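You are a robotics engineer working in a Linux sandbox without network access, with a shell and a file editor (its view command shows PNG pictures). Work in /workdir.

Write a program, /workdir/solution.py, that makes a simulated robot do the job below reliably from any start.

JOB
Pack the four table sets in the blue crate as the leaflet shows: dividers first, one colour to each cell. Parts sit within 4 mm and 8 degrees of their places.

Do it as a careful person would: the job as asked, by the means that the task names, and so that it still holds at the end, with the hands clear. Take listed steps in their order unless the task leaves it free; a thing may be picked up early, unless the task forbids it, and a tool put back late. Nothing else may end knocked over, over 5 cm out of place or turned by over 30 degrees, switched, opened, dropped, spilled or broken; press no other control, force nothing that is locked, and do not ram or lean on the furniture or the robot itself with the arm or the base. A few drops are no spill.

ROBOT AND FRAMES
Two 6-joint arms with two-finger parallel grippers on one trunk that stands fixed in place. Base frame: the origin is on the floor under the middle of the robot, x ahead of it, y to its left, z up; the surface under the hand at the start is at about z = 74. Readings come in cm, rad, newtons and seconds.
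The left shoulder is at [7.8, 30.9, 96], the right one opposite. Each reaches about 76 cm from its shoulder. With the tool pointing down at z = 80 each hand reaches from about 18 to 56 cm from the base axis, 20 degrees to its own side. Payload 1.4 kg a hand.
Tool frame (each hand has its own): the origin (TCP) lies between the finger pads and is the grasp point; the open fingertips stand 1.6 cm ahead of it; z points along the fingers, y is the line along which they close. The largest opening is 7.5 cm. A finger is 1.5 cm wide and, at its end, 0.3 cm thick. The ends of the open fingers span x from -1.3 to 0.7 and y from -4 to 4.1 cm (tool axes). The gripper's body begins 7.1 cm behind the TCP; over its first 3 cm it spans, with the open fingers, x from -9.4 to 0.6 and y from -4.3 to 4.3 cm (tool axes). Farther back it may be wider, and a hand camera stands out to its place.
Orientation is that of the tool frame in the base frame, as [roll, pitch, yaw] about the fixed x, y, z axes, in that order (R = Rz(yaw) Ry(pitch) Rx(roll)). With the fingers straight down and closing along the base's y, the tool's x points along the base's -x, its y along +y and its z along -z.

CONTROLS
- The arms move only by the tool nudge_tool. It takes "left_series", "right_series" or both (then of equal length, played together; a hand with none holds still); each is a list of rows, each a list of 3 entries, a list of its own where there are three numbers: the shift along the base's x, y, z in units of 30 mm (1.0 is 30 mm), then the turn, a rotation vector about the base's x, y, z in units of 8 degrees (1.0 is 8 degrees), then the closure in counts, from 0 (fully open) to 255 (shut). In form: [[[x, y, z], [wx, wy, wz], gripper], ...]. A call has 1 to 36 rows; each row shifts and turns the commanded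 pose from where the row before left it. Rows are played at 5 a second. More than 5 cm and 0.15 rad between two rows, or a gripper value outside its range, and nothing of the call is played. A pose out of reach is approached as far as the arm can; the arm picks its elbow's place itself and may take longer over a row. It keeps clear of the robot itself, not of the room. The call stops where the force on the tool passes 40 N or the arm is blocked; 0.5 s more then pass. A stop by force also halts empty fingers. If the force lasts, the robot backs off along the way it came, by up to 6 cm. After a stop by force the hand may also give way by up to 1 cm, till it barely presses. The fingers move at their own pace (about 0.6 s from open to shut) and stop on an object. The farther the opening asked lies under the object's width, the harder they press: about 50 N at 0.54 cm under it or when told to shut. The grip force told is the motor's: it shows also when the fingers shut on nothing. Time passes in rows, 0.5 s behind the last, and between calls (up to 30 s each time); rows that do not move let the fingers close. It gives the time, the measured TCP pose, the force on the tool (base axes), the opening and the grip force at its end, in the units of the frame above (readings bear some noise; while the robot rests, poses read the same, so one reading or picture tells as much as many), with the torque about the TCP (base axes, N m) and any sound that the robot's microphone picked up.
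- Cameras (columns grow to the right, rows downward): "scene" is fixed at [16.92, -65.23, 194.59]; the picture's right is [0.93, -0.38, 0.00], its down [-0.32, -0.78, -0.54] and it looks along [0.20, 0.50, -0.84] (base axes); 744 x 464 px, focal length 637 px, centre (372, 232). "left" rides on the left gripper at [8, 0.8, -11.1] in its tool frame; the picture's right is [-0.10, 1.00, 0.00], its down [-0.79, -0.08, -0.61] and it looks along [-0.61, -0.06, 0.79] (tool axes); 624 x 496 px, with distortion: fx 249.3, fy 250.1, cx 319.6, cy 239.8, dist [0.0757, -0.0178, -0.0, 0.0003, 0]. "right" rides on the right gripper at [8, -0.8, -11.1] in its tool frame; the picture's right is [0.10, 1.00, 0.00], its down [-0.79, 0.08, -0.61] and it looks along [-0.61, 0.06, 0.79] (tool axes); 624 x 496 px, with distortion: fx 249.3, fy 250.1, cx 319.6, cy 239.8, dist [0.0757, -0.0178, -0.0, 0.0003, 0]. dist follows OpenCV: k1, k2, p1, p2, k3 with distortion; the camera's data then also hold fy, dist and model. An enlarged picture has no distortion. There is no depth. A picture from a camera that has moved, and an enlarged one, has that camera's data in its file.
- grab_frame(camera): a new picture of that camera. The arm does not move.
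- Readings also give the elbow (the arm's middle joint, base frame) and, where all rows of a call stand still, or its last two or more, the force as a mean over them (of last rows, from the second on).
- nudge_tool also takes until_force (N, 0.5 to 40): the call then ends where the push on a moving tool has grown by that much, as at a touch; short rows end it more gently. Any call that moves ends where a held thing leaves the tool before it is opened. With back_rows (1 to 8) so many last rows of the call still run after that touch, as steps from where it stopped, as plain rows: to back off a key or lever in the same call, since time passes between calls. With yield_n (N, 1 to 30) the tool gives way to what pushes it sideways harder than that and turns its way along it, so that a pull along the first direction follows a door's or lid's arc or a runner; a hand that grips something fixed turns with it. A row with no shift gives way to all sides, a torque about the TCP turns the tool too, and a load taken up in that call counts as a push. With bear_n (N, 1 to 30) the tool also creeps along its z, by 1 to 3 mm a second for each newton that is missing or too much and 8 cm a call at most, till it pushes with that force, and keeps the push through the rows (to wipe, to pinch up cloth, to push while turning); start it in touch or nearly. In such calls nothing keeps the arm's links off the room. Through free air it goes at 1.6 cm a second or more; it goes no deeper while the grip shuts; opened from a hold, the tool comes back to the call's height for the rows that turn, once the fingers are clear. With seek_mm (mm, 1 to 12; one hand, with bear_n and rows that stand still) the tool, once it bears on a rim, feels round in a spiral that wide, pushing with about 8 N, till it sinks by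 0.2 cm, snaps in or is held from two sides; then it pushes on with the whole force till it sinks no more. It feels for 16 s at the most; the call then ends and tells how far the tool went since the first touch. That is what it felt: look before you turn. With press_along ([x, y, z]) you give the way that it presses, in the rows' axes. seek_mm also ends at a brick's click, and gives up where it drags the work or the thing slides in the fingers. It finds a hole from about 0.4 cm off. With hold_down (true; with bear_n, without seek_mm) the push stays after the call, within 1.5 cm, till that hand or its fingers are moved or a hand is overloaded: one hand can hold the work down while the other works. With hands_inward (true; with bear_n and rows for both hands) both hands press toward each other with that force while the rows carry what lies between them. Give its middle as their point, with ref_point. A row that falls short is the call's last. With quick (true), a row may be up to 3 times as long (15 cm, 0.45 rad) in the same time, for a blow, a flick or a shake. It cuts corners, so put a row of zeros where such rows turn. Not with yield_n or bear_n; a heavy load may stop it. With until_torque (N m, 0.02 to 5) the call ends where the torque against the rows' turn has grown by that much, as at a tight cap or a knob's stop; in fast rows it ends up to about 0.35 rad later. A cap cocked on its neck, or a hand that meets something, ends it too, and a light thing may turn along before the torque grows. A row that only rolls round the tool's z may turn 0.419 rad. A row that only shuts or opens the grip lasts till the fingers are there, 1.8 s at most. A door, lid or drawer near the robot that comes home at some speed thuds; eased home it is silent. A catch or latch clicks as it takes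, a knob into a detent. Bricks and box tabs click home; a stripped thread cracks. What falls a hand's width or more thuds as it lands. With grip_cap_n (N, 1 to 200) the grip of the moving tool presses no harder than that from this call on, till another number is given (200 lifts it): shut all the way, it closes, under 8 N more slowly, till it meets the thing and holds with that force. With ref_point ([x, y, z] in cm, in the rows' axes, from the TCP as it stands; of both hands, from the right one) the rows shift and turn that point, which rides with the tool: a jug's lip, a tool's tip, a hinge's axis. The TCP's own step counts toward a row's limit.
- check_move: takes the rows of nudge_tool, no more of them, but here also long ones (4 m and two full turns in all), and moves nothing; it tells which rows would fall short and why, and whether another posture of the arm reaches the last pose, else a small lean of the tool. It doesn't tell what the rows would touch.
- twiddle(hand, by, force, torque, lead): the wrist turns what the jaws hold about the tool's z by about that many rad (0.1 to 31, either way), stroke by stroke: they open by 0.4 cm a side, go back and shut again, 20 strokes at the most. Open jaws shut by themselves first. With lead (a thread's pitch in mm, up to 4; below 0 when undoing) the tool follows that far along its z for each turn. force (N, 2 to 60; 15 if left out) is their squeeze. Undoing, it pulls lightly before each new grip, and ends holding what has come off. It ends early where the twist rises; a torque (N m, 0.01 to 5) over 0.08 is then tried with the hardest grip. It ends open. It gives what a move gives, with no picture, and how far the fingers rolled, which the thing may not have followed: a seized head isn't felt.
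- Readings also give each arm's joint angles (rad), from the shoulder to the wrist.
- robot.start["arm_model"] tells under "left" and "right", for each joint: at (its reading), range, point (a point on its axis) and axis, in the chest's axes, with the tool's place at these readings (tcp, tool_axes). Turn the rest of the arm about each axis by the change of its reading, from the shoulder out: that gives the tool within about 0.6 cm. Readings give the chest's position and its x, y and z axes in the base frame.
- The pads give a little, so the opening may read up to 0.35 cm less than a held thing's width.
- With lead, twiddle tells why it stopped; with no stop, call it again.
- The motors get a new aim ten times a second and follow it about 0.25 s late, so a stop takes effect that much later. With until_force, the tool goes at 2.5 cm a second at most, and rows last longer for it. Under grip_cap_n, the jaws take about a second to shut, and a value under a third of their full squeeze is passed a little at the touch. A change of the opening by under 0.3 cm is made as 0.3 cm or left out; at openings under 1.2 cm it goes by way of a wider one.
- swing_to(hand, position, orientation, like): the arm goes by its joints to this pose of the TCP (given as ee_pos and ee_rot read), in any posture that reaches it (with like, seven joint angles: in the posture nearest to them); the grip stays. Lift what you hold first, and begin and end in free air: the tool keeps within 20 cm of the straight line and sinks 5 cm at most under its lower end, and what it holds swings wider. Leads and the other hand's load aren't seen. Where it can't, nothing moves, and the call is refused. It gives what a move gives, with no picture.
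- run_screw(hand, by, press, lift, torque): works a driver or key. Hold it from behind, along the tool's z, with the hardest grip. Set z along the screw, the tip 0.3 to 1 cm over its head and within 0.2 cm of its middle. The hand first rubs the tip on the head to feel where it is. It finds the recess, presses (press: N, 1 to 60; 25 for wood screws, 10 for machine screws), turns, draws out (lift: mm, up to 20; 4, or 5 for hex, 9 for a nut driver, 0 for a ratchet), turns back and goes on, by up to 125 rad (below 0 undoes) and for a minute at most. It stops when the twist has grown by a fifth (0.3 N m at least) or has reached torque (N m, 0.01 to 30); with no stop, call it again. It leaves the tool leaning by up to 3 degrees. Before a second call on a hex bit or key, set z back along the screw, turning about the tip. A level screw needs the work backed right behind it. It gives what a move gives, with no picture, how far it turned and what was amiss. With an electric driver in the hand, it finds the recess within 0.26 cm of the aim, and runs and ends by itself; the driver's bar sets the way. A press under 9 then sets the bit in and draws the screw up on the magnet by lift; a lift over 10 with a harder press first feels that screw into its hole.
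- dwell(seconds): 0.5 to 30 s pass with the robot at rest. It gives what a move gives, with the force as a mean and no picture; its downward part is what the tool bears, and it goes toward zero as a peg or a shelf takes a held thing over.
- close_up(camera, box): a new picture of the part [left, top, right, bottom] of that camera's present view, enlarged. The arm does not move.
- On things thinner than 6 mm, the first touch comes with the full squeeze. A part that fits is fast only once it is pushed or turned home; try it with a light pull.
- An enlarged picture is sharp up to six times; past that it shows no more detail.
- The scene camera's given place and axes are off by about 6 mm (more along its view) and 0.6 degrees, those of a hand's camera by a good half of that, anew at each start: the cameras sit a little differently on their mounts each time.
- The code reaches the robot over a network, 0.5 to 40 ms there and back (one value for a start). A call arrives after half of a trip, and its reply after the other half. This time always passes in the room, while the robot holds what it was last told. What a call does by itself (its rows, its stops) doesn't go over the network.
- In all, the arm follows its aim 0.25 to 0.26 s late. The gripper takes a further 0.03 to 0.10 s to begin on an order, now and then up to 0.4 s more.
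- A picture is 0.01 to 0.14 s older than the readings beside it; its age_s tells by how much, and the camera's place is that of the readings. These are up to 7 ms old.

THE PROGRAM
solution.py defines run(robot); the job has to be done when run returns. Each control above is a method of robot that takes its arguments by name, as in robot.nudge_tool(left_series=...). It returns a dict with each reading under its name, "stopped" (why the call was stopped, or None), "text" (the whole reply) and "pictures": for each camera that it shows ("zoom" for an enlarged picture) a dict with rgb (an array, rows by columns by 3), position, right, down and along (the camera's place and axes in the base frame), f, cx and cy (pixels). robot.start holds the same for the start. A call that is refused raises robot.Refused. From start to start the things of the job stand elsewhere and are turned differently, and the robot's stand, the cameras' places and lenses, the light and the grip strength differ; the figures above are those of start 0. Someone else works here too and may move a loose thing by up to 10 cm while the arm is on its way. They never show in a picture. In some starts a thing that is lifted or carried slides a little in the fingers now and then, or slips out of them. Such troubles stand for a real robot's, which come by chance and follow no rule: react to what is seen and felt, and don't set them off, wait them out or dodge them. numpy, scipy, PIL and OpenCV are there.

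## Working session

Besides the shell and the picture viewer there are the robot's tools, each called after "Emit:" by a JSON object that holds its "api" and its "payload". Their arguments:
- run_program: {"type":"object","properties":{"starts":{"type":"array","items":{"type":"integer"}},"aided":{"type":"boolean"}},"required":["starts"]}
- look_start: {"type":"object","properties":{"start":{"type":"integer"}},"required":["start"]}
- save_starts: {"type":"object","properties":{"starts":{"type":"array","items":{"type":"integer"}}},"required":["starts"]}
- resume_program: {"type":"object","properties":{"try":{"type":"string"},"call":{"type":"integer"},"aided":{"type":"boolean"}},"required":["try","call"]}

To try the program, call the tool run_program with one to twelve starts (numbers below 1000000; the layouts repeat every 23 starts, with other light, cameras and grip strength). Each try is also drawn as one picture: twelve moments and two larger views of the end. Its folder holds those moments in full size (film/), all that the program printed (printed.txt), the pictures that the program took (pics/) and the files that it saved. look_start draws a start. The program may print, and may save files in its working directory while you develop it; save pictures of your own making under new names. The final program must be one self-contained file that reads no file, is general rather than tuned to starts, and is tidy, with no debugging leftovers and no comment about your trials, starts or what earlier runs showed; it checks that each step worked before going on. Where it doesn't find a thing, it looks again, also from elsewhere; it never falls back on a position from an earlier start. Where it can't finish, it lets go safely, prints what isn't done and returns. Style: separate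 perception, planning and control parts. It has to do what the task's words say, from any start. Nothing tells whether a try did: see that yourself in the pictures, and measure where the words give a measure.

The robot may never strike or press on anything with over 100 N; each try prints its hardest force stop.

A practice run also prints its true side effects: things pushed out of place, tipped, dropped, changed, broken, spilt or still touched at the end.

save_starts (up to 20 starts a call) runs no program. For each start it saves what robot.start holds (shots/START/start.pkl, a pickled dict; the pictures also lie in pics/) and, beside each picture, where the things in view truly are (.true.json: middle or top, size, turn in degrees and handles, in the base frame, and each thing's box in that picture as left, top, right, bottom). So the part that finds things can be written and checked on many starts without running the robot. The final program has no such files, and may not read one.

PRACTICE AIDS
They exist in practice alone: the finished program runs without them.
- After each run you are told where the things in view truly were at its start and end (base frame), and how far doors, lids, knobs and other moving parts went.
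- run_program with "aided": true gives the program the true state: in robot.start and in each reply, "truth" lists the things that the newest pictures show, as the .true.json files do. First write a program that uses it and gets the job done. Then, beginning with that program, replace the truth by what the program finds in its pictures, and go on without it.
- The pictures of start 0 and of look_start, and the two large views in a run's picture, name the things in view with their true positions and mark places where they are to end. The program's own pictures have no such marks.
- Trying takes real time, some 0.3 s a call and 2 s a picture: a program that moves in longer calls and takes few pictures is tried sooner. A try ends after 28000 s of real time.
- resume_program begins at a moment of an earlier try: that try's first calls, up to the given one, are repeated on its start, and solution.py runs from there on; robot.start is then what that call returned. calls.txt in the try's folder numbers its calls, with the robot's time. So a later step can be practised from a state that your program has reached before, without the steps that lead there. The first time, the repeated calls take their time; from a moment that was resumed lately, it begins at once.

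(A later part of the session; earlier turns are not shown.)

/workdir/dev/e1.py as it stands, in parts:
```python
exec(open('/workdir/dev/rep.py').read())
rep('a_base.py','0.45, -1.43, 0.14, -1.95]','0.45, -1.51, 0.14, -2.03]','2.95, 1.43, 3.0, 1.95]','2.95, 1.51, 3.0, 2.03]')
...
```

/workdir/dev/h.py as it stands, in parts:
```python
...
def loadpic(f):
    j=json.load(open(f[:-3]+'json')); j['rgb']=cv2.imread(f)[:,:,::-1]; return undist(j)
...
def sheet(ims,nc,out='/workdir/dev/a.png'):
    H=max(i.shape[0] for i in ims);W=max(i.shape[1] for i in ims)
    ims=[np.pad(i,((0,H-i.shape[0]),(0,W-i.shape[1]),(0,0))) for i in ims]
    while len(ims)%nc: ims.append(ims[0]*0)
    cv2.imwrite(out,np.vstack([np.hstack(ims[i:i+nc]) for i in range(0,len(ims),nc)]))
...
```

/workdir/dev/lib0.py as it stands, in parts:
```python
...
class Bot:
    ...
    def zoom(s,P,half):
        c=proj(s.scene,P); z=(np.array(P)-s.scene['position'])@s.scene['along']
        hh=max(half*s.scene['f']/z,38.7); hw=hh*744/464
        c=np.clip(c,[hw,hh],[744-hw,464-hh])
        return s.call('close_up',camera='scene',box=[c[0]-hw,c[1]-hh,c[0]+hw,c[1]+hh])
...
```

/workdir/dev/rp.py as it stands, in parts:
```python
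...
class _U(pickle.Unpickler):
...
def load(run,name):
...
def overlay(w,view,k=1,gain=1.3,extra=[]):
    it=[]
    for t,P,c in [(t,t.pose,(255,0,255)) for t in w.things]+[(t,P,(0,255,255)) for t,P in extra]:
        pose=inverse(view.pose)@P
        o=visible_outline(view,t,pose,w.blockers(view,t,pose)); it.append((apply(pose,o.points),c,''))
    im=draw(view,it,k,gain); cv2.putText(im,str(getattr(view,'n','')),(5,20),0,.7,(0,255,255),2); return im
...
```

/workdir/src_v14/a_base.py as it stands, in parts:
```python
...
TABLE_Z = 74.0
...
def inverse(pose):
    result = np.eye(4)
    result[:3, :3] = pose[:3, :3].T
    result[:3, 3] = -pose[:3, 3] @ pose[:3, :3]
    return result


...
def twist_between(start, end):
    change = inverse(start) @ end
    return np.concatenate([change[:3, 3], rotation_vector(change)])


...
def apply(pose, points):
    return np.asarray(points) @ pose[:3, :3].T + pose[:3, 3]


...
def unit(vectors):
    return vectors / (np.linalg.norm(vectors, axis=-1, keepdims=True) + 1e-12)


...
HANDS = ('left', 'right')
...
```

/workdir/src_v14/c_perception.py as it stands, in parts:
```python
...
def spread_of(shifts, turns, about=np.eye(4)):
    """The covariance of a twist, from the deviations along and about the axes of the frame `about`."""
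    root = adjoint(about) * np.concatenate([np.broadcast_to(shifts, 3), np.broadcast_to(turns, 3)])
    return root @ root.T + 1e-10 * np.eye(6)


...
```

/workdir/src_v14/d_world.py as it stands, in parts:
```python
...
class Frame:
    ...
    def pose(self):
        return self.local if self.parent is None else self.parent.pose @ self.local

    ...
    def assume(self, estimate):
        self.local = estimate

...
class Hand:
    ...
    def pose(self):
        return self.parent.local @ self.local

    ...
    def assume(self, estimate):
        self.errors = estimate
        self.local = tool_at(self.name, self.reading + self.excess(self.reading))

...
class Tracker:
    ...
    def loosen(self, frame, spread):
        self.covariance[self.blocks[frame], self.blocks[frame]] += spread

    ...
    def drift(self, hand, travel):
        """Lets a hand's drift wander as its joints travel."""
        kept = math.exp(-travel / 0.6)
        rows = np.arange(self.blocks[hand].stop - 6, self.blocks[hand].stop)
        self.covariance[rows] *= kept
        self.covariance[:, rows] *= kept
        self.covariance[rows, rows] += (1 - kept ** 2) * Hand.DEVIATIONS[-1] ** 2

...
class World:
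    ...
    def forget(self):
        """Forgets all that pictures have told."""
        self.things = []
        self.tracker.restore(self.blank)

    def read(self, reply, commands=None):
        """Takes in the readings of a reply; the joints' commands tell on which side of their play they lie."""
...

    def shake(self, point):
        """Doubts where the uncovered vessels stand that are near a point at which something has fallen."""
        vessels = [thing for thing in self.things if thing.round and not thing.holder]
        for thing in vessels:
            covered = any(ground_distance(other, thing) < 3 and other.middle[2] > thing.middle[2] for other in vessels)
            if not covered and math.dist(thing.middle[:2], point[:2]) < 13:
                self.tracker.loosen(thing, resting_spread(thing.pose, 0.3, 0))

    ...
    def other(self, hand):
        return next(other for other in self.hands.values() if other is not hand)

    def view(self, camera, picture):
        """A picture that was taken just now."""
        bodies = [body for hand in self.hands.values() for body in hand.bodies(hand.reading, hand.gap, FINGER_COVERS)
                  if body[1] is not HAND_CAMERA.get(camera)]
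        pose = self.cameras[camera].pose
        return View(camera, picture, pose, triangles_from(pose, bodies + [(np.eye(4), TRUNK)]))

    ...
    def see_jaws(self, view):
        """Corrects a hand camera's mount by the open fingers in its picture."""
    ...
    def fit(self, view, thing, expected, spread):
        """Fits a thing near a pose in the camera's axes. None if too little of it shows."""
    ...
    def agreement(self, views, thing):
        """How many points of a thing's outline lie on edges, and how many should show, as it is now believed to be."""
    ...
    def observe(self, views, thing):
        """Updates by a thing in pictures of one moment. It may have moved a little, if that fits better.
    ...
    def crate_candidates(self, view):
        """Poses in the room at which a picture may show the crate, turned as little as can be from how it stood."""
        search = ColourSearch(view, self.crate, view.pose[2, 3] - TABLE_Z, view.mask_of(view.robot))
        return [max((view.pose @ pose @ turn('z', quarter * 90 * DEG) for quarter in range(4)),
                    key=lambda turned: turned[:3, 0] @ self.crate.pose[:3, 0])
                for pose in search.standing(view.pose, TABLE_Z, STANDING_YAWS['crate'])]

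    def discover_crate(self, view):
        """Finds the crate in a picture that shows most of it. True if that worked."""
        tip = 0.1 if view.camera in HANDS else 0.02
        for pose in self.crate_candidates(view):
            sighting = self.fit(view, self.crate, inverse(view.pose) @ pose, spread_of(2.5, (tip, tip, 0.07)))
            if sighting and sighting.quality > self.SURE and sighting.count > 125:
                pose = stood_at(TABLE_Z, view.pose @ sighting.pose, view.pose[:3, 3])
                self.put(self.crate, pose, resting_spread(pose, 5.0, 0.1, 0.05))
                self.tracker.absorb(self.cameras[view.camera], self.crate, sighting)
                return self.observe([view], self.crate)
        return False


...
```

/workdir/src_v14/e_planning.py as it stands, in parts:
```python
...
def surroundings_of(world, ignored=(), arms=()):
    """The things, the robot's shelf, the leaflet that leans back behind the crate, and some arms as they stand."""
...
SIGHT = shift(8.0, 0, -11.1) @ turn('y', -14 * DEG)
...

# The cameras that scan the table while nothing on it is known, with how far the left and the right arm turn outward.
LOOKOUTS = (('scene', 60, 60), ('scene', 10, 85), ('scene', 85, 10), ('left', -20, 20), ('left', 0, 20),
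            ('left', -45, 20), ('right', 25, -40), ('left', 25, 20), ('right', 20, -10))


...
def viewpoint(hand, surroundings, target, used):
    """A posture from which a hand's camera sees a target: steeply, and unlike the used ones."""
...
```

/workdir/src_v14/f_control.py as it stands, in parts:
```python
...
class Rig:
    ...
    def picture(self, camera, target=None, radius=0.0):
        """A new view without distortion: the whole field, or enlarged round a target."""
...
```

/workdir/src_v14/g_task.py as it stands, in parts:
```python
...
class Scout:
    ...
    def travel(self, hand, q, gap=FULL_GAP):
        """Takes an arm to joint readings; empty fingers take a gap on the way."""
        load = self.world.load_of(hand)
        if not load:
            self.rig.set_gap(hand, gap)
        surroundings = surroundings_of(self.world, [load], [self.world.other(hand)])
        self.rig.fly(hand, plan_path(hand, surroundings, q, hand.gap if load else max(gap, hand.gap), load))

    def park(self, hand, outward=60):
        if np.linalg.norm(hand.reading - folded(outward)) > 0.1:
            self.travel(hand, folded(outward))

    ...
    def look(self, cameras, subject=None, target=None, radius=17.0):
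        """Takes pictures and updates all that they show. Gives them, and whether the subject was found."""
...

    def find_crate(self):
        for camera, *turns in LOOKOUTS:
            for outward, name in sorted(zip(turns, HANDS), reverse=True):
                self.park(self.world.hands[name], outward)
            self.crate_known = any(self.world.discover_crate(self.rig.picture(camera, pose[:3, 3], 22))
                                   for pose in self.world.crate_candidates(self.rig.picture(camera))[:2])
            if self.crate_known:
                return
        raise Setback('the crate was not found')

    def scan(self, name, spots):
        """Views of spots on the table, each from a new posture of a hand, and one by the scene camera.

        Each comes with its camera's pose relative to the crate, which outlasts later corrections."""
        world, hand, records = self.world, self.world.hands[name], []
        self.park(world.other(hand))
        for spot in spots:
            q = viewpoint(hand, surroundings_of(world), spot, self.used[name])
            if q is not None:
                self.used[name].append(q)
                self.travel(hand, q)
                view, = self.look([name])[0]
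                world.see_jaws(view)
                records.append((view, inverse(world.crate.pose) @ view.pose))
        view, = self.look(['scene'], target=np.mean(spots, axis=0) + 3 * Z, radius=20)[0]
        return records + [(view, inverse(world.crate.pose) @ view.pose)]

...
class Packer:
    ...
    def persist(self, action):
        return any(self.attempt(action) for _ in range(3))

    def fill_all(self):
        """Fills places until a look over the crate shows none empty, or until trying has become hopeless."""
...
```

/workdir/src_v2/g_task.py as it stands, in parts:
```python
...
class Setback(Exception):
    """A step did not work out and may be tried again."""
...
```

```bash
cd /workdir; grep -n "CRUISING_Z =\|def on_table" -A3 src/*.py | head -20; cat dev/rp.py; nproc; cat > dev/t77.py <<'E'
# discover_crate on calibration views with a fresh world
exec(open('/workdir/dev/rp.py').read())
res=Counter()
for run in sorted(glob.glob('/workdir/runs/03[3478]*'))[int(sys.argv[1])::4]:
    run=run.split('/')[-1]; st=int(run.split('start')[1])
    ws=sorted(glob.glob(f'/workdir/runs/{run}/w*.pkl'),key=lambda f:int(f.split('/w')[-1][:-4]))
    if len(ws)<20: continue
    files=sorted(glob.glob(f'/workdir/runs/{run}/pics/*zoom.png'),key=lambda f:int(f.split('/')[-1].split('_')[0]))
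    W=_U(open(ws[19],'rb')).load()[0]; out=''
    for f in ws[1:14]:
        w,vs,_=_U(open(f,'rb')).load(); k,n,cam,_,_=vs[0]
        if cam=='scene': continue
        h=w.hands[cam]
        if np.linalg.norm(unit(apply(inverse(h.pose@SIGHT),W.crate.pose[:3,3]))[:2])>.3: continue
        w.forget()
        for h in w.hands.values(): h.assume(h.errors)
        v=w.view(cam,loadpic(files[k])); w.see_jaws(v)
        ok=w.discover_crate(v); d=np.linalg.norm((w.crate.pose-W.crate.pose)[:2,3])
        out+=' %s%s'%(cam[0],'+%.0f'%d if ok else '-'); res[bool(ok)]+=1
    print(st,out)
print(res)
E
for i in 0 1; do timeout 500 python3 dev/t77.py $i > /tmp/t77_$i.txt 2>&1 & done; wait; cat /tmp/t77_?.txt
```

```text
src/c_perception.py:399:def on_table(points):
src/c_perception.py-400-    return (points[..., 0] > 15) & (points[..., 0] < 75) & (abs(points[..., 1]) < 90)
src/c_perception.py-401-
src/c_perception.py-402-
--
src/e_planning.py:7:LIFT, CRUISING_Z = 6.5, TABLE_Z + 17.5
src/e_planning.py-8-CLIP_PLAY = 10 * DEG
src/e_planning.py-9-CUP_CREEP = 0.06  # how far a cup shifts along the pads as it touches down and is let go
src/e_planning.py-10-WIDEST_GRIP = 5.85  # no part alone keeps the fingers farther apart
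exec(open('/workdir/dev/h.py').read())
class _U(pickle.Unpickler):
    def find_class(s,m,n):
        return globals()[n] if n in globals() and not m.startswith(('numpy','scipy','coll')) else super().find_class(m,n)
def load(run,name):
    run='/workdir/runs/'+run
    w,vs,extra=_U(open(f'{run}/{name}.pkl','rb')).load()
    for t in w.things: t.shape=SHAPES.get(t.kind) or DIVIDERS[t.colour]
    for t in w.things: vars(t).setdefault('conviction',math.inf)
    vars(w).setdefault('mishaps',[])
    files=sorted(glob.glob(run+'/pics/*zoom.png'),key=lambda f:int(f.split('/')[-1].split('_')[0])); V=[]
    for k,n,cam,pose,robot in vs:
        v=View(cam,loadpic(files[k]),pose,robot); v.n=n; V.append(v)
    return w,V,extra
def overlay(w,view,k=1,gain=1.3,extra=[]):
    it=[]
    for t,P,c in [(t,t.pose,(255,0,255)) for t in w.things]+[(t,P,(0,255,255)) for t,P in extra]:
        pose=inverse(view.pose)@P
        o=visible_outline(view,t,pose,w.blockers(view,t,pose)); it.append((apply(pose,o.points),c,''))
    im=draw(view,it,k,gain); cv2.putText(im,str(getattr(view,'n','')),(5,20),0,.7,(0,255,255),2); return im
def CUP(wall,rim=(2.75,5.65)): SHAPES['cup']=Vessel(wall,rim)
2
232  l- l+0 l- r- r+1 r-
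241  l- l+1 l- r+1 r+0 l- r+1 r+1
253  l- l+1 l+0 r- r+0 r+0
260  l- l+0 l+0 r+1 r- r+0
270  l+1 l+0 l+1 r- r+2 r-
301  l+1 l- r- r- r-
311  l- l- l+0 r+0 r- r-
310  l+1 l+1 l+1 r+0 r+0 r+0
Counter({True: 28, False: 21})
234  l- l+1 l+1 r+2 r+1 r-
244  l- l+1 l+1 r- r- r-
254  l- l+1 l+1 r- r+1 r-
261  l- l+0 l- r- r- r+0
274  l- l+0 l+0 r- r+0 r+2
303  l+0 l- l+1 r+1 r+1 r-
316  l+0 l+0 l- r- r- r-
Counter({False: 21, True: 21})
```

```bash
cd /workdir; cat > dev/t78.py <<'E'
exec(open('/workdir/dev/rp.py').read())
for run in sorted(glob.glob('/workdir/runs/0[23][0-9]*')):
    run=run.split('/')[-1]; st=int(run.split('start')[1])
    ws=sorted(glob.glob(f'/workdir/runs/{run}/w*.pkl'),key=lambda f:int(f.split('/w')[-1][:-4]))
    if not ws: print(run,'none'); continue
    n=int(ws[0].split('/w')[-1][:-4])
    if n>9 and n<100:
        w,vs,_=_U(open(ws[0],'rb')).load(); print(run,n,vs[0][2],w.cameras['scene'].pose[:3,3],w.crate.pose[:2,3])
E
python3 dev/t78.py; python3 - <<'E'
import glob,json,numpy as np
P=np.array([json.load(open(f))['position'] for f in glob.glob('/workdir/shots/*/pics/000_scene.json')+glob.glob('/workdir/runs/03*/pics/000_scene.json')])
print(len(P)); print(np.percentile(P,[0,10,25,50,75,90,100],axis=0).round())
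E
sed -n 60,135p src/d_world.py
```

```text
028_start206 34 right [-25.68 -96.09 197.82] [45.82 21.86]
029_start197 17 scene [ 11.16  73.2  166.61] [44.82 21.91]
030_start216 11 scene [-10.64 112.86 156.39] [43.94 12.41]
031_start223 none
032_start223 none
033_start232 28 left [-62.3   99.31 188.18] [51.12  7.3 ]
034_start253 16 scene [ -5.78 109.69 163.53] [44.89 12.29]
034_start274 22 left [ -55.76 -146.72  227.88] [44.78 26.77]
035_start276 13 scene [ -6.68 114.38 157.62] [43.86 11.73]
035_start279 36 right [-42.76 -82.67 215.32] [39.11  7.26]
037_start300 11 scene [-40.51 113.33 215.86] [44.57 25.9 ]
038_start302 none
038_start316 23 left [-21.08 -37.49 138.91] [49.05 17.09]
113
[[ -73. -147.  139.]
 [ -40.  -87.  160.]
 [ -11.  -56.  167.]
 [   5.  -15.  176.]
 [  18.   86.  204.]
 [  25.  108.  218.]
 [  45.  145.  233.]]
        if self.kind != 'spoon' or self.holder:
            return pose
        if not self.upright:
            return pose @ turn('z', math.atan(pose[2, 1] / pose[2, 0]) if abs(pose[2, 0]) > 0.85 else 0)
        return plumb(pose, apply(pose, 1.5 * Z) - 1.5 * Z)

    def outline(self, eye):
        """The edges by which it is told. A cup's rim is not enough if it faces away or lies in the hand's shadow."""
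        if self.kind == 'cup' and (self.holder or not self.upright):
            return joined([self.shape.outline(eye)] * int(eye[2] > self.shape.rim_z) + [self.shape.silhouette(eye)])
        return self.shape.outline(eye)

    @property
    def foreshortened(self):
        """A held spoon points away from the hand's camera, which can hardly tell how far down it hangs."""
        return self.kind == 'spoon' and bool(self.holder)

    def model_error(self, eye):
        """How far a sighting from some place may be off."""
        depth = np.append(0.015 * self.foreshortened * (self.shape.middle - eye), 0 * Z)
        return Tracker.MODEL_ERROR + np.outer(depth, depth)

    def __str__(self):
        return f'{self.colour} {self.kind}'


class OpenJaws(Shape):
    """The open fingers, by which a hand's camera sees how it sits on its mount."""

    def __init__(self):
        super().__init__([solid.corners + sign * FULL_GAP / 2 * Y
                          for sign, finger in FINGERS.items() for solid in finger.solids])

    def outline(self, eye):
        outline = super().outline(eye)
        return part_of(outline, (outline.points[:, ::2] > -4.2).all(axis=1))


class Hand:
    """The true tool. Each joint is off its reading by an offset, its gearing, sag, play and a slow drift.

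    The arm's footing, its parent, is off so that the TCP reads right in the middle posture."""
    USUAL = np.array([[0, 10, 0, 0, 0, 0], [0] * 6, [0, 1.2, 0, 5, 5, 0],
                      [-2.5, -1.3, -0.5, -0.5, -1, -1], [0] * 6]) / 1000
    DEVIATIONS = np.array([[10, 15, 15, 60, 30, 50], [5] * 6, [0, 2, 3, 8, 15, 0], [1] * 6, [2] * 6]) / 1000
    MIDDLE = np.array([0, 0.5, 1.6, 1.05, 1.57, 0])

    def __init__(self, name):
        self.name, self.errors, self.local = name, None, None
        self.reading, self.play = self.MIDDLE, np.zeros(6)
        self.gap, self.grip_force, self.burden = FULL_GAP, 0.0, 0.0
        self.assume(self.USUAL)
        lean = turn('y', -1 * DEG)
        self.parent = Frame(moved(lean, (tool_at(name, self.MIDDLE) - lean @ self.local)[:3, 3]))

    @property
    def pose(self):
        return self.parent.local @ self.local

    @property
    def empty(self):
        """Whether the fingers are shut on nothing."""
        return self.gap < 0.08

    def causes(self, q):
        torques = gravity_torques(self.name, q) - (0, 9, 5, 0, 0, 0)
        return np.array([np.ones(6), q - self.MIDDLE, torques, self.play, np.ones(6)])

    def excess(self, q):
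        """How far the true joints lie beyond their readings."""
        return (self.errors * self.causes(q)).sum(axis=0)

    @property
    def estimate(self):
        return self.errors
```

```bash
cd /workdir; cat > dev/t79.py <<'E'
# gather hand views for crate discovery
exec(open('/workdir/dev/rp.py').read())
cases=[]
for run in sorted(glob.glob('/workdir/runs/03[3478]*'))[::3]:
    run=run.split('/')[-1]; st=int(run.split('start')[1])
    ws=sorted(glob.glob(f'/workdir/runs/{run}/w*.pkl'),key=lambda f:int(f.split('/w')[-1][:-4]))
    if len(ws)<20: continue
    files=sorted(glob.glob(f'/workdir/runs/{run}/pics/*zoom.png'),key=lambda f:int(f.split('/')[-1].split('_')[0]))
    W=_U(open(ws[19],'rb')).load()[0]; out=''
    for f in ws[1:14]:
        w,vs,_=_U(open(f,'rb')).load(); k,n,cam,_,_=vs[0]
        if cam=='scene': continue
        h=w.hands[cam]
        if np.linalg.norm(unit(apply(inverse(h.pose@SIGHT),W.crate.pose[:3,3]))[:2])>.3: continue
        H=W.hands[cam]; H.reading=h.reading; H.assume(H.errors)
        v=w.view(cam,loadpic(files[k])); w.things=[w.crate]
        s=w.fit(v,w.crate,inverse(W.cameras[cam].pose)@W.crate.pose,spread_of(0.3,0.01))
        w.forget()
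        for h in w.hands.values(): h.assume(h.errors)
        v=w.view(cam,loadpic(files[k])); w.see_jaws(v)
        c=w.crate_candidates(v)
        if s: cases.append((st,f,files[k],cam,s.pose))
        ok=w.discover_crate(v)
        out+=' | %s%s %s %s'%(cam[0],'+' if ok else '-',s and '%.2f/%d'%(s.quality,s.count),[round(np.linalg.norm((p-W.crate.pose)[:2,3])) for p in c])
    print(st,out)
pickle.dump(cases,open('/workdir/dev/t79.pkl','wb'))
E
timeout 550 python3 dev/t79.py; grep -n "^def climb" -A22 src/*.py;  grep -n "^def apart" -A12 src/*.py; grep -n "^def spread_of" -A22 src/*.py
```

```text
232  | l- 0.95/122 [1, 3, 7] | l+ 1.00/138 [2, 3, 6] | l- 0.99/120 [1, 4, 4, 6] | r- 0.98/160 [2, 3, 5] | r+ 1.00/133 [4, 4] | r- 0.99/139 [7]
240  | l- 0.99/108 [4, 1, 5, 3] | l- 0.93/132 [4, 7] | l+ 0.93/146 [1, 5, 4, 3] | r+ 1.00/137 [3, 2] | r+ 0.97/153 [1, 3] | r- 0.90/114 [4, 5]
246  | l+ 0.89/126 [1, 4] | l- 0.98/118 [4, 4, 6, 8] | l+ 0.98/132 [3, 3] | r+ 0.98/176 [3, 5, 20, 18] | r+ 1.00/176 [1, 2] | r+ 0.98/142 [2, 3]
254  | l- 0.83/107 [4, 8] | l+ 0.87/143 [4] | l+ 0.83/139 [3, 4, 3] | r- 0.97/128 [3] | r+ 0.91/164 [4, 7] | r+ 0.92/131 [6, 5]
260  | l- 0.99/101 [6, 2, 7, 2] | l+ 0.92/143 [1, 4] | l+ 0.86/145 [0, 3] | r+ 0.98/155 [4] | r- 1.00/140 [2, 5] | r+ 0.97/137 [6, 3]
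269  | l- 0.97/115 [1, 4] | l- 0.94/120 [3, 2] | l- 1.00/107 [3, 5, 4] | r- 0.95/149 [3, 3] | r+ 0.98/153 [1, 4] | r+ 0.96/142 [6, 5, 2, 2]
299  | l- 0.95/117 [3, 2] | l- 0.98/112 [5, 2] | l- 1.00/100 [0, 3] | r+ 0.97/143 [2] | r+ 0.90/126 [2, 6] | r+ 0.98/130 [3, 5, 2]
303  | l+ 0.92/130 [2, 5] | l- 0.96/103 [3, 7, 5, 2] | l+ 0.97/136 [0, 3] | r+ 1.00/135 [6, 0] | r+ 0.96/134 [8, 4, 5, 1] | r- 0.96/120 [2, 3, 6]
311  | l- 1.00/101 [2, 9] | l- 0.96/119 [1, 3, 4] | l+ 0.93/123 [2, 4] | r+ 0.98/135 [4, 2] | r+ 1.00/142 [4, 4, 1] | r- 0.90/121 [0, 5, 7, 5, 5]
309  | l- 0.94/114 [6, 2, 5] | l+ 0.98/132 [0, 4] | l- 0.98/121 [2] | r- 0.92/116 [8, 4, 10] | r- 0.98/115 [3, 4, 7, 6, 0] | r+ 0.90/124 [1, 5]
319  | l- 1.00/94 [4, 2, 4] | l- 1.00/117 [3, 5, 0] | l+ 0.97/144 [1, 3] | r+ 0.94/124 [8, 4, 6] | r+ 0.99/128 [4, 4, 7] | r- 0.96/130 [3, 7, 4]
src/c_perception.py:254:def climb(rate, poses, spread, rounds=6, tries=60):
src/c_perception.py-255-    """Improves the rating of each pose by ever smaller random twists. Gives the poses and ratings, the best first."""
src/c_perception.py-256-    root, rows = np.linalg.cholesky(spread), np.arange(len(poses))
src/c_perception.py-257-    for step in range(rounds):
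src/c_perception.py-258-        twists = 0.7 ** step * RANDOM.standard_normal((tries, 6)) @ root.T
src/c_perception.py-259-        twists[0] = 0
src/c_perception.py-260-        trials = poses[:, None] @ poses_from_twists(twists)
src/c_perception.py-261-        scores = rate(trials.reshape(-1, 4, 4)).reshape(len(poses), -1)
src/c_perception.py-262-        poses = trials[rows, scores.argmax(axis=1)]
src/c_perception.py-263-    order = np.argsort(-scores.max(axis=1))
src/c_perception.py-264-    return poses[order], scores.max(axis=1)[order]
src/c_perception.py-265-
src/c_perception.py-266-
src/c_perception.py-267-class ColourSearch:
src/c_perception.py-268-    """Rates poses in the camera's axes: the thing's colour should fill its outline and end there."""
src/c_perception.py-269-
src/c_perception.py-270-    def __init__(self, view, thing, distance, hidden):
src/c_perception.py-271-        self.view, self.shape = view, thing.shape
src/c_perception.py-272-        self.probes = self.shape.rim_points(28) if thing.painted else self.shape.surface_points(48)
src/c_perception.py-273-        self.corners = self.shape.corners[ConvexHull(self.shape.corners).vertices]
src/c_perception.py-274-        likeness = view.likeness(thing, distance)
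src/c_perception.py-275-        self.pixels = np.argwhere((likeness > 0.6) & ~hidden)[:, ::-1]
src/c_perception.py-276-        self.map = blurred(np.where(hidden, 0.4, likeness).astype(np.float32), 1.0)
src/c_perception.py:403:def apart(poses, distance, count):
src/c_perception.py-404-    """The first poses that keep a distance from each other."""
src/c_perception.py-405-    chosen = []
src/c_perception.py-406-    while len(poses) and len(chosen) < count:
src/c_perception.py-407-        chosen.append(poses[0])
src/c_perception.py-408-        poses = poses[np.linalg.norm(poses[:, :3, 3] - poses[0, :3, 3], axis=1) > distance]
src/c_perception.py-409-    return np.array(chosen)
src/c_perception.py-410-
src/c_perception.py-411-
src/c_perception.py-412-def spread_of(shifts, turns, about=np.eye(4)):
src/c_perception.py-413-    """The covariance of a twist, from the deviations along and about the axes of the frame `about`."""
src/c_perception.py-414-    root = adjoint(about) * np.concatenate([np.broadcast_to(shifts, 3), np.broadcast_to(turns, 3)])
src/c_perception.py-415-    return root @ root.T + 1e-10 * np.eye(6)
src/c_perception.py:412:def spread_of(shifts, turns, about=np.eye(4)):
src/c_perception.py-413-    """The covariance of a twist, from the deviations along and about the axes of the frame `about`."""
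src/c_perception.py-414-    root = adjoint(about) * np.concatenate([np.broadcast_to(shifts, 3), np.broadcast_to(turns, 3)])
src/c_perception.py-415-    return root @ root.T + 1e-10 * np.eye(6)
src/c_perception.py-416-
src/c_perception.py-417-
src/c_perception.py-418-def resting_spread(pose, slide, spin, rise=0.02, tip=0.002):
src/c_perception.py-419-    """The spread of a thing that rests on a level surface; tip may differ about its x and its y."""
src/c_perception.py-420-    return spread_of((slide, slide, rise), (*np.broadcast_to(tip, 2), spin), inverse(pose) @ plumb(pose, pose[:3, 3]))
src/c_perception.py-421-
src/c_perception.py-422-
src/c_perception.py-423-def loose_spread(shape, size):
src/c_perception.py-424-    """The spread of a thing whose every point may be off by some size."""
src/c_perception.py-425-    sides = np.ptp(shape.corners, axis=0)
src/c_perception.py-426-    turns = 3 * size / np.sqrt(sides @ sides - sides ** 2) * (1, 1, 0.1 if isinstance(shape, Vessel) else 1)
src/c_perception.py-427-    return spread_of(size, turns, shift(*shape.middle))
src/c_perception.py-428-
src/c_perception.py-429-
src/c_perception.py-430-def adjoint(pose):
src/c_perception.py-431-    """Turns a twist of a frame into the twist of its parent that moves the frame alike."""
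src/c_perception.py-432-    matrix = np.zeros((6, 6))
src/c_perception.py-433-    matrix[:3, :3] = matrix[3:, 3:] = pose[:3, :3]
src/c_perception.py-434-    matrix[:3, 3:] = np.cross(pose[:3, 3], pose[:3, :3].T).T
```

```bash
cd /workdir; grep -v move runs/038_start316/log.txt | head -24 | cut -c1-150; grep -v move runs/03[78]_start301/log.txt | head -14 | cut -c1-150; grep -l "does not show the crate" runs/0[23]*/printed.txt
```

```text
  26   49.2 look None  l:134/148
  28   53.7 look None  l:150/156
  30   60.4 look None  l:117/124
  31   60.4 look None  s:94/102
  34   64.0 look None  l:48/48
  36   66.8 look None  l:0/0
  38   70.2 look None  l:0/0
  40   76.1 look None  l:25/25
  41   76.1 look None  s:79/84
  45   90.0 look None  r:122/135
  48   99.3 look None  r:120/123
  50  101.8 look None  r:139/146
  51  101.8 look None  s:129/142
  52  101.8 SETBACK the right camera does not show the crate where it should be
  80  149.2 look None  l:98/109
  82  152.9 look None  l:112/117
  84  155.9 look None  l:101/109
  85  155.9 look None  s:96/103
  88  159.8 look None  l:55/55
  91  169.1 look None  l:47/58
  93  172.0 look None  l:19/19
  95  174.8 look None  l:0/0
  96  174.8 look None  s:79/86
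  99  186.7 look None  r:144/148
  10   18.4 look None  l:131/131
  12   21.8 look None  l:118/119
  14   24.2 look None  l:90/90
  15   24.2 look None  s:80/81
  18   27.9 look None  l:113/125
  20   30.5 look None  l:66/72
  22   33.6 look None  l:52/63
  24   36.5 look None  l:0/0
  25   36.5 look None  s:65/69
  28   50.1 look None  r:105/105
  30   53.6 look None  r:122/122
  32   56.3 look None  r:112/113
  33   56.3 look None  s:71/78
  34   56.3 SETBACK the right camera does not show the crate where it should be
runs/025_start149/printed.txt
runs/037_start301/printed.txt
runs/038_start316/printed.txt
```

```bash
cd /workdir; cat > dev/t80.py <<'E'
exec(open('/workdir/dev/rp.py').read())
for run,n in (('037_start301',32),('038_start316',50)):
    files=sorted(glob.glob(f'/workdir/runs/{run}/pics/*zoom.png'),key=lambda f:int(f.split('/')[-1].split('_')[0]))
    k=_U(open(f'/workdir/runs/{run}/w{n:03d}.pkl','rb')).load()[1][0][0]
    a,b=loadpic(files[k]),loadpic(files[k+2]); print(a['position'],b['position'],a['along'],b['along'])
    print(cv2.phaseCorrelate(*[p['rgb'][:330].mean(2).astype(np.float32) for p in (a,b)]))
    for rep in range(6):
        w,V,_=load(run,f'w{n+1:03d}'); v=w.view('right',b)
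        def S():
            v.pose=w.cameras['right'].pose; s=w.fit(v,w.crate,inverse(v.pose)@w.crate.pose,3*Tracker.MODEL_ERROR); return '%.2f/%d s%.1f'%(s.quality,s.count,s.surprise)
        s0=S(); c0=w.crate.pose; r=w.observe(V,w.crate); print(s0,r,S(),twist_between(c0,w.crate.pose)*[1,1,1,57,57,57])
E
python3 dev/t80.py
```

```text
[46.24, -3.73, 109.1] [46.24, -3.72, 109.1] [0.1902, -0.0993, -0.9767] [0.1902, -0.0993, -0.9767]
((0.47991679817607746, -0.006947987697856206), 0.9812202616712782)
1.00/113 s0.9 True 1.00/113 s2.8 [-0.01 -0.04  0.    0.   -0.01  0.45]
1.00/113 s0.9 True 0.31/112 s16.5 [-1.18 -0.07  0.01 -0.    0.    0.94]
1.00/113 s0.9 True 0.31/112 s16.5 [-1.18 -0.07  0.01 -0.    0.    0.94]
1.00/113 s0.9 True 0.31/112 s16.6 [-1.18 -0.07  0.01 -0.    0.    0.94]
1.00/113 s0.9 True 0.31/112 s16.6 [-1.18 -0.07  0.01 -0.    0.    0.94]
1.00/113 s0.9 True 0.31/112 s16.6 [-1.18 -0.07  0.01 -0.    0.    0.94]
[35.7, 3.75, 108.66] [35.7, 3.73, 108.68] [0.5665, 0.047, -0.8227] [0.5669, 0.048, -0.8223]
((0.15971733416574807, -0.08871768645542488), 0.9518702773708767)
0.95/146 s1.9 True 0.92/146 s6.6 [-0.12 -0.19  0.03  0.11  0.12  0.42]
0.95/146 s1.9 True 0.88/146 s30.7 [-0.05 -0.39  0.    0.05  0.03  0.06]
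0.95/146 s1.9 True 0.88/146 s30.6 [-0.06 -0.39  0.    0.05  0.03  0.06]
0.95/146 s1.9 True 0.88/146 s30.6 [-0.06 -0.39  0.    0.05  0.03  0.06]
0.95/146 s1.9 True 0.92/146 s6.5 [-0.12 -0.19  0.03  0.11  0.12  0.42]
0.95/146 s1.9 True 0.95/146 s2.2 [-0.02  0.02 -0.    0.01 -0.   -0.05]
```

```bash
cd /workdir; cat dev/sh.py; ls runs/037_start301/w0[0-3]*.pkl | tr '\n' ' '; cat > dev/t81.py <<'E'
exec(open('/workdir/dev/rp.py').read())
ims=[]
for run,ns in (('037_start301',(15,25,33)),('038_start316',(31,41,51))):
    for n in ns:
        w,V,_=load(run,f'w{n:03d}'); V[0].pose=w.cameras['scene'].pose; ims.append(cv2.resize(overlay(w,V[0],1,1.5),(620,387)))
sheet(ims,3)
E
python3 dev/t81.py
```

```text
import cv2,numpy as np,sys
r='/workdir/runs/'+sys.argv[1]+'/'; nc=int(sys.argv[2]); W=1860//nc if nc>2 else 900
ims=[cv2.resize(cv2.imread(r+f'ov{int(n):03d}.jpg'),(W,int(W*.795)),interpolation=cv2.INTER_AREA) for n in sys.argv[3:]]
while len(ims)%nc: ims.append(ims[0]*0)
cv2.imwrite('/workdir/dev/a.png',np.vstack([np.hstack(ims[i:i+nc]) for i in range(0,len(ims),nc)]))
runs/037_start301/w008.pkl runs/037_start301/w010.pkl runs/037_start301/w012.pkl runs/037_start301/w014.pkl runs/037_start301/w015.pkl runs/037_start301/w018.pkl runs/037_start301/w020.pkl runs/037_start301/w022.pkl runs/037_start301/w024.pkl runs/037_start301/w025.pkl runs/037_start301/w028.pkl runs/037_start301/w030.pkl runs/037_start301/w032.pkl runs/037_start301/w033.pkl 
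```

View /workdir/dev/a.png

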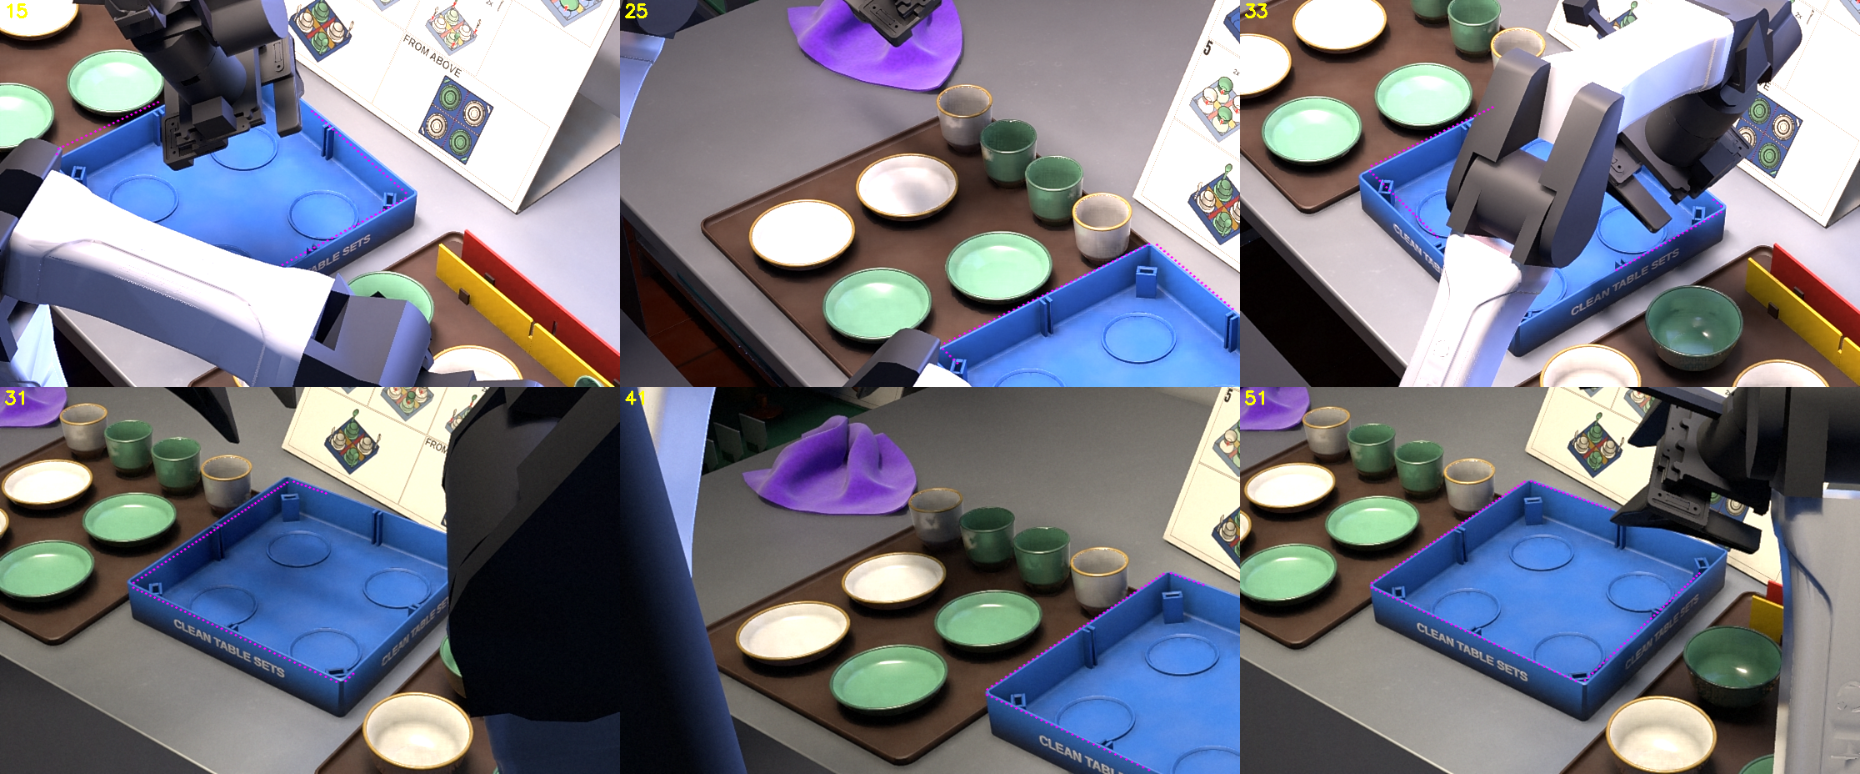

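```bash
cd /workdir; cat > /tmp/e.py <<'E'
exec(open('/workdir/dev/rep.py').read())
rep('d_world.py', '''    def shake(self, point):''', '''    def doubt_scene_camera(self):
        """Lets the scene camera's pose give way to what the hands' cameras have told of the crate's."""
        camera = self.cameras['scene']
        self.tracker.loosen(camera, spread_of((0.6, 0.6, 0), (0, 0, 0.02), inverse(camera.pose) @ self.crate.pose))

    def shake(self, point):''',
'''        """Finds the crate in a picture that shows most of it. True if that worked."""''',
'''        """Finds the crate in a picture that shows at least three of its walls. True if that worked."""''',
'''sighting.quality > self.SURE and sighting.count > 125:''', '''sighting.quality > self.SURE and sighting.quality * sighting.count > 105:''')
rep('e_planning.py', '''# The cameras that scan the table while nothing on it is known, with how far the left and the right arm turn outward.
LOOKOUTS = (('scene', 60, 60), ('scene', 10, 85), ('scene', 85, 10), ('left', -20, 20), ('left', 0, 20),
            ('left', -45, 20), ('right', 25, -40), ('left', 25, 20), ('right', 20, -10))
''', '''# While nothing on the table is known: how far the left and the right arm turn outward for the scene camera to see
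# past them, and the spots at which the hands' cameras look after that.
LOOKOUTS = ((60, 60), (10, 85), (85, 10))
TABLE_SPOTS = np.array([(36, y, TABLE_Z) for y in (15, -5, 35, -25)])
''')
rep('g_task.py', '''    def find_crate(self):
        for camera, *turns in LOOKOUTS:
            for outward, name in sorted(zip(turns, HANDS), reverse=True):
                self.park(self.world.hands[name], outward)
            self.crate_known = any(self.world.discover_crate(self.rig.picture(camera, pose[:3, 3], 22))
                                   for pose in self.world.crate_candidates(self.rig.picture(camera))[:2])
            if self.crate_known:
                return
        raise Setback('the crate was not found')
''', '''    def face(self, name, spot):
        """Takes a hand to a new posture from which its camera sees a spot. False if there is none."""
        hand = self.world.hands[name]
        self.park(self.world.other(hand))
        q = viewpoint(hand, surroundings_of(self.world), spot, self.used[name])
        if q is not None:
            self.used[name].append(q)
            self.travel(hand, q)
        return q is not None

    def crate_views(self):
        """Pictures that may show the crate: the scene camera's, and then a hand's that follows what looks like it."""
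        for turns in LOOKOUTS:
            for outward, name in sorted(zip(turns, HANDS), reverse=True):
                self.park(self.world.hands[name], outward)
            for pose in self.world.crate_candidates(self.rig.picture('scene'))[:2]:
                yield self.rig.picture('scene', pose[:3, 3], 22)
        for spot in TABLE_SPOTS:
            name, leads = 'left' if spot[1] > 0 else 'right', [spot]
            for _ in range(4):
                if leads and self.face(name, leads[0]):
                    view = self.rig.picture(name)
                    yield view
                    leads = [pose[:3, 3] - 4 * X for pose in self.world.crate_candidates(view)]

    def find_crate(self):
        self.crate_known = any(self.world.discover_crate(view) for view in self.crate_views())
        if not self.crate_known:
            raise Setback('the crate was not found')
''', '''        world, hand, records = self.world, self.world.hands[name], []
        self.park(world.other(hand))
        for spot in spots:
            q = viewpoint(hand, surroundings_of(world), spot, self.used[name])
            if q is not None:
                self.used[name].append(q)
                self.travel(hand, q)
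                view, = self.look([name])[0]
                world.see_jaws(view)
                records.append((view, inverse(world.crate.pose) @ view.pose))
''', '''        world, records = self.world, []
        for spot in spots:
            if self.face(name, spot):
                view, = self.look([name])[0]
                world.see_jaws(view)
                records.append((view, inverse(world.crate.pose) @ view.pose))
        if world.things == [world.crate]:
            world.doubt_scene_camera()
''', '''for _ in range(3))

    def fill_all''', '''for _ in range(4))

    def fill_all''')
E
python3 /tmp/e.py; cat > dev/t82.py <<'E'
# replay the calibration phase, with and without doubt on the scene camera
exec(open('/workdir/dev/rp.py').read())
for run in sys.argv[1:]:
  ws=sorted(glob.glob(f'/workdir/runs/{run}/w*.pkl'),key=lambda f:int(f.split('/w')[-1][:-4]))
  files=sorted(glob.glob(f'/workdir/runs/{run}/pics/*zoom.png'),key=lambda f:int(f.split('/')[-1].split('_')[0]))
  for mode in (0,1):
    w=_U(open(ws[0],'rb')).load()[0]; w.forget()
    for k,f in zip(HANDS,files): w.see_jaws(w.view(k,loadpic(f)))
    out=''; known=False
    for f in ws[:19]:
        o,vs,_=_U(open(f,'rb')).load(); k,n,cam,_,_=vs[0]
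        for nm,h in w.hands.items():
            g=o.hands[nm]; w.tracker.drift(h,np.linalg.norm(g.reading-h.reading)); h.reading,h.play,h.gap=g.reading,g.play,g.gap; h.assume(h.errors)
        v=w.view(cam,loadpic(files[k]))
        if not known: known=w.discover_crate(v); out+=f' D{cam[0]}{int(bool(known))}'; continue
        if cam=='scene' and mode: w.doubt_scene_camera()
        b=inverse(w.cameras[cam].pose)@w.crate.pose
        w.observe([v],w.crate); m,s=w.agreement([v],w.crate); out+=' %s%s'%(cam[0],'%d'%(100*m/s) if s else '-')
        if cam!='scene': w.see_jaws(v); last=v
        else:
            m,s=w.agreement([last],w.crate); out+='(%.0fmm %s)'%(10*np.linalg.norm(twist_between(b,inverse(w.cameras[cam].pose)@w.crate.pose)[:3]),'%d'%(100*m/s) if s else '-')
    print(run[-3:],mode,out)
E
python3 dev/t82.py 025_start149 037_start301 034_start253 034_start260 > /tmp/a.txt 2>&1 & python3 dev/t82.py 038_start316 033_start232 034_start274 034_start254 > /tmp/b.txt 2>&1; wait; cat /tmp/a.txt /tmp/b.txt
```

```text
149 0  Ds1 l88 l87 l98 s99(6mm 99) l95 l96 l100 l93 s100(1mm 93) r98 r96 r85 s96(8mm 84) s100(0mm -) l81 l86 l90 s100(0mm 90)
149 1  Ds1 l89 l89 l98 s98(9mm 98) l97 l96 l100 l93 s100(1mm 93) r98 r96 r90 s97(6mm 85) s100(1mm -) l82 l86 l90 s100(0mm 90)
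301 0  Ds1 l4 l2 l3 s53(0mm 3) l0 l93 l82 l- s98(3mm -) r100 r91 r99 s91(13mm 26) s100(10mm -) l96 l100 l100 s100(1mm 100)
301 1  Ds1 l100 l99 l96 s98(2mm 96) l90 l90 l82 l- s98(0mm -) r100 r100 r99 s88(11mm 99) s100(7mm -) l96 l99 l100 s100(0mm 100)
253 0  Ds1 l100 l99 l99 s98(1mm 99) l99 l- l- l- s100(0mm -) r100 r99 r88 s100(4mm 88) r97 r100 r99 r98 s100(1mm 98)
253 1  Ds1 l100 l99 l99 s98(0mm 99) l99 l- l- l- s100(0mm -) r100 r0 r88 s100(2mm 88) r95 r96 r100 r98 s100(1mm 98)
260 0  Ds1 l98 l93 l84 s100(1mm 84) l97 l88 l91 l100 s100(1mm 100) r98 r100 r98 s97(1mm 98) r100 r- r- r- s100(0mm -)
260 1  Ds1 l98 l93 l85 s100(1mm 85) l97 l87 l91 l100 s100(1mm 100) r98 r93 r98 s100(0mm 98) r100 r- r- r- s100(0mm -)
316 0  Dl1 l90 l96 l94 s92(8mm 93) l100 l- l- l100 s94(1mm 100) r90 r97 r95 s95(8mm 92) l98 l89 l97 l92 s93(2mm 85)
316 1  Dl1 l90 l96 l94 s92(11mm 94) l100 l- l- l100 s94(1mm 100) r90 r96 r95 s95(9mm 95) l98 l90 l96 l90 s93(2mm 93)
232 0  Dl0 Dl1 l100 l98 s100(15mm 98) l100 l100 l100 l75 s100(0mm 75) r97 r99 r98 s100(1mm 98) r98 r95 r98 s-(0mm 98) r97
232 1  Dl0 Dl1 l100 l99 s100(16mm 99) l100 l100 l100 l72 s100(0mm 72) r97 r99 r98 s100(0mm 98) r98 r95 r98 s-(0mm 98) r97
274 0  Dl1 l97 l96 l94 s100(11mm 94) l97 l- l100 l96 s100(0mm 95) r96 r95 r94 s100(7mm 94) r98 r- r- r96 s100(0mm 96)
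274 1  Dl0 Dl1 l96 l91 s100(9mm 91) l97 l- l100 l96 s100(1mm 96) r96 r95 r92 s99(7mm 92) r97 r- r- r96 s100(0mm 96)
254 0  Ds1 l87 l87 l82 s100(0mm 82) l92 l92 l- l87 s100(1mm 91) r98 r93 r91 s100(1mm 90) r100 r- r- r100 s-(0mm 100)
254 1  Ds1 l87 l88 l82 s100(0mm 82) l92 l92 l- l92 s100(1mm 92) r97 r94 r87 s100(0mm 87) r100 r- r- r100 s-(0mm 100)
```

```bash
cd /workdir; grep -c "crate is not where" runs/02[5-9]*/printed.txt runs/03*/printed.txt | grep -v ":0"; grep -n "^def fit_outline" -B2 -A62 src/c_perception.py
```

```text
199-
200-
201:def fit_outline(view, thing, expected, spread, blockers, start=None):
202-    """Fits a thing's pose near the expected one, whose twist has the covariance spread. None if too little shows."""
203-    prior = np.zeros((7, 7))
204-    prior[:6, :6], prior[6, 6] = np.linalg.inv(spread), 1.0
205-    pose, doubt = (expected, spread) if start is None else (start, spread / 9)
206-    for step in range(5):
207-        points, normals, looks = visible_outline(view, thing, pose, blockers)
208-        if len(points) < 14:
209-            return None
210-        seen, across = apply(pose, points), normals @ pose[:2, :3].T
211-        scale = view.focal / (seen[:, 2] * np.linalg.norm(across, axis=1))
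212-        jacobian = scale[:, None] * np.column_stack([normals, np.cross(points, normals)])
213-        noise = np.hypot(0.5, 0.025 * scale)
214-        deviation = np.minimum(np.sqrt(((jacobian @ doubt) * jacobian).sum(axis=1) + 2 * noise ** 2), 16)
215-        reach = math.ceil(3 * deviation.max() + BEAD_RADIUS * scale.max() + 4)
216-        offsets = np.arange(-reach, reach + 0.1, PROFILE_STEP)
217-        evidence, exact = Profiles(view, view.project(seen), unit(across), scale, offsets).edges(thing, looks)
218-        if step < 2 and np.median(deviation / noise) > 2.5:
219-            pose = pose @ from_twist(vote(evidence, offsets, jacobian, doubt, np.median(deviation) / 2))
220-            rough = jacobian / np.median(deviation)
221-            doubt = np.linalg.inv(np.linalg.inv(doubt) + 25 * rough.T @ rough / len(points))
222-            continue
223-
224-        weighed = evidence * np.exp(-0.5 * (offsets / (1.5 * deviation[:, None])) ** 2)
225-        chosen = np.arange(len(points)), weighed.argmax(axis=1)
226-        found, fitting = exact[chosen], ramp(evidence[chosen], 0.12, 0.35)
227-        # The seventh unknown lets the whole outline seem a little too wide or too narrow.
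228-        design = np.column_stack([jacobian, np.hypot(0.25, 0.02 * scale)])
229-        so_far, change = np.append(twist_between(expected, pose), 0), np.zeros(7)
230-        for width in (deviation, (deviation + noise) / 2, noise, noise):
231-            weights = fitting / noise ** 2 / (1 + ((found - design @ change) / (2 * width)) ** 2) ** 2
232-            normal, pull = design.T * weights @ design, design.T @ (weights * found)
233-            change = np.linalg.solve(normal + prior, pull - prior @ so_far)
234-        quality = np.mean(fitting * (abs(found - design @ change) < 2.5 * noise))
235-        information = normal[:6, :6] - np.outer(normal[:6, 6], normal[:6, 6]) / (normal[6, 6] + 1)
236-        pull = pull[:6] - normal[:6, 6] * pull[6] / (normal[6, 6] + 1) - information @ change[:6]
237-        pose, doubt = pose @ from_twist(change[:6]), np.linalg.inv(prior[:6, :6] + information / 30)
238-        if step and abs(design[:, :6] @ change[:6]).max() < 0.3:
239-            break
240-    twist = twist_between(expected, pose)
241-    return Sighting(pose, information, pull, quality, len(points), twist @ prior[:6, :6] @ twist)
242-
243-
244-# ------------------------------------------------------------------------------------------------------
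245-# Searching a picture for a thing by its colour
246-# ------------------------------------------------------------------------------------------------------
247-
248-def poses_from_twists(twists):
249-    poses = np.tile(np.eye(4), (len(twists), 1, 1))
250-    poses[:, :3, :3], poses[:, :3, 3] = Rotation.from_rotvec(twists[:, 3:]).as_matrix(), twists[:, :3]
251-    return poses
252-
253-
254-def climb(rate, poses, spread, rounds=6, tries=60):
255-    """Improves the rating of each pose by ever smaller random twists. Gives the poses and ratings, the best first."""
256-    root, rows = np.linalg.cholesky(spread), np.arange(len(poses))
257-    for step in range(rounds):
258-        twists = 0.7 ** step * RANDOM.standard_normal((tries, 6)) @ root.T
259-        twists[0] = 0
260-        trials = poses[:, None] @ poses_from_twists(twists)
261-        scores = rate(trials.reshape(-1, 4, 4)).reshape(len(poses), -1)
262-        poses = trials[rows, scores.argmax(axis=1)]
263-    order = np.argsort(-scores.max(axis=1))
```

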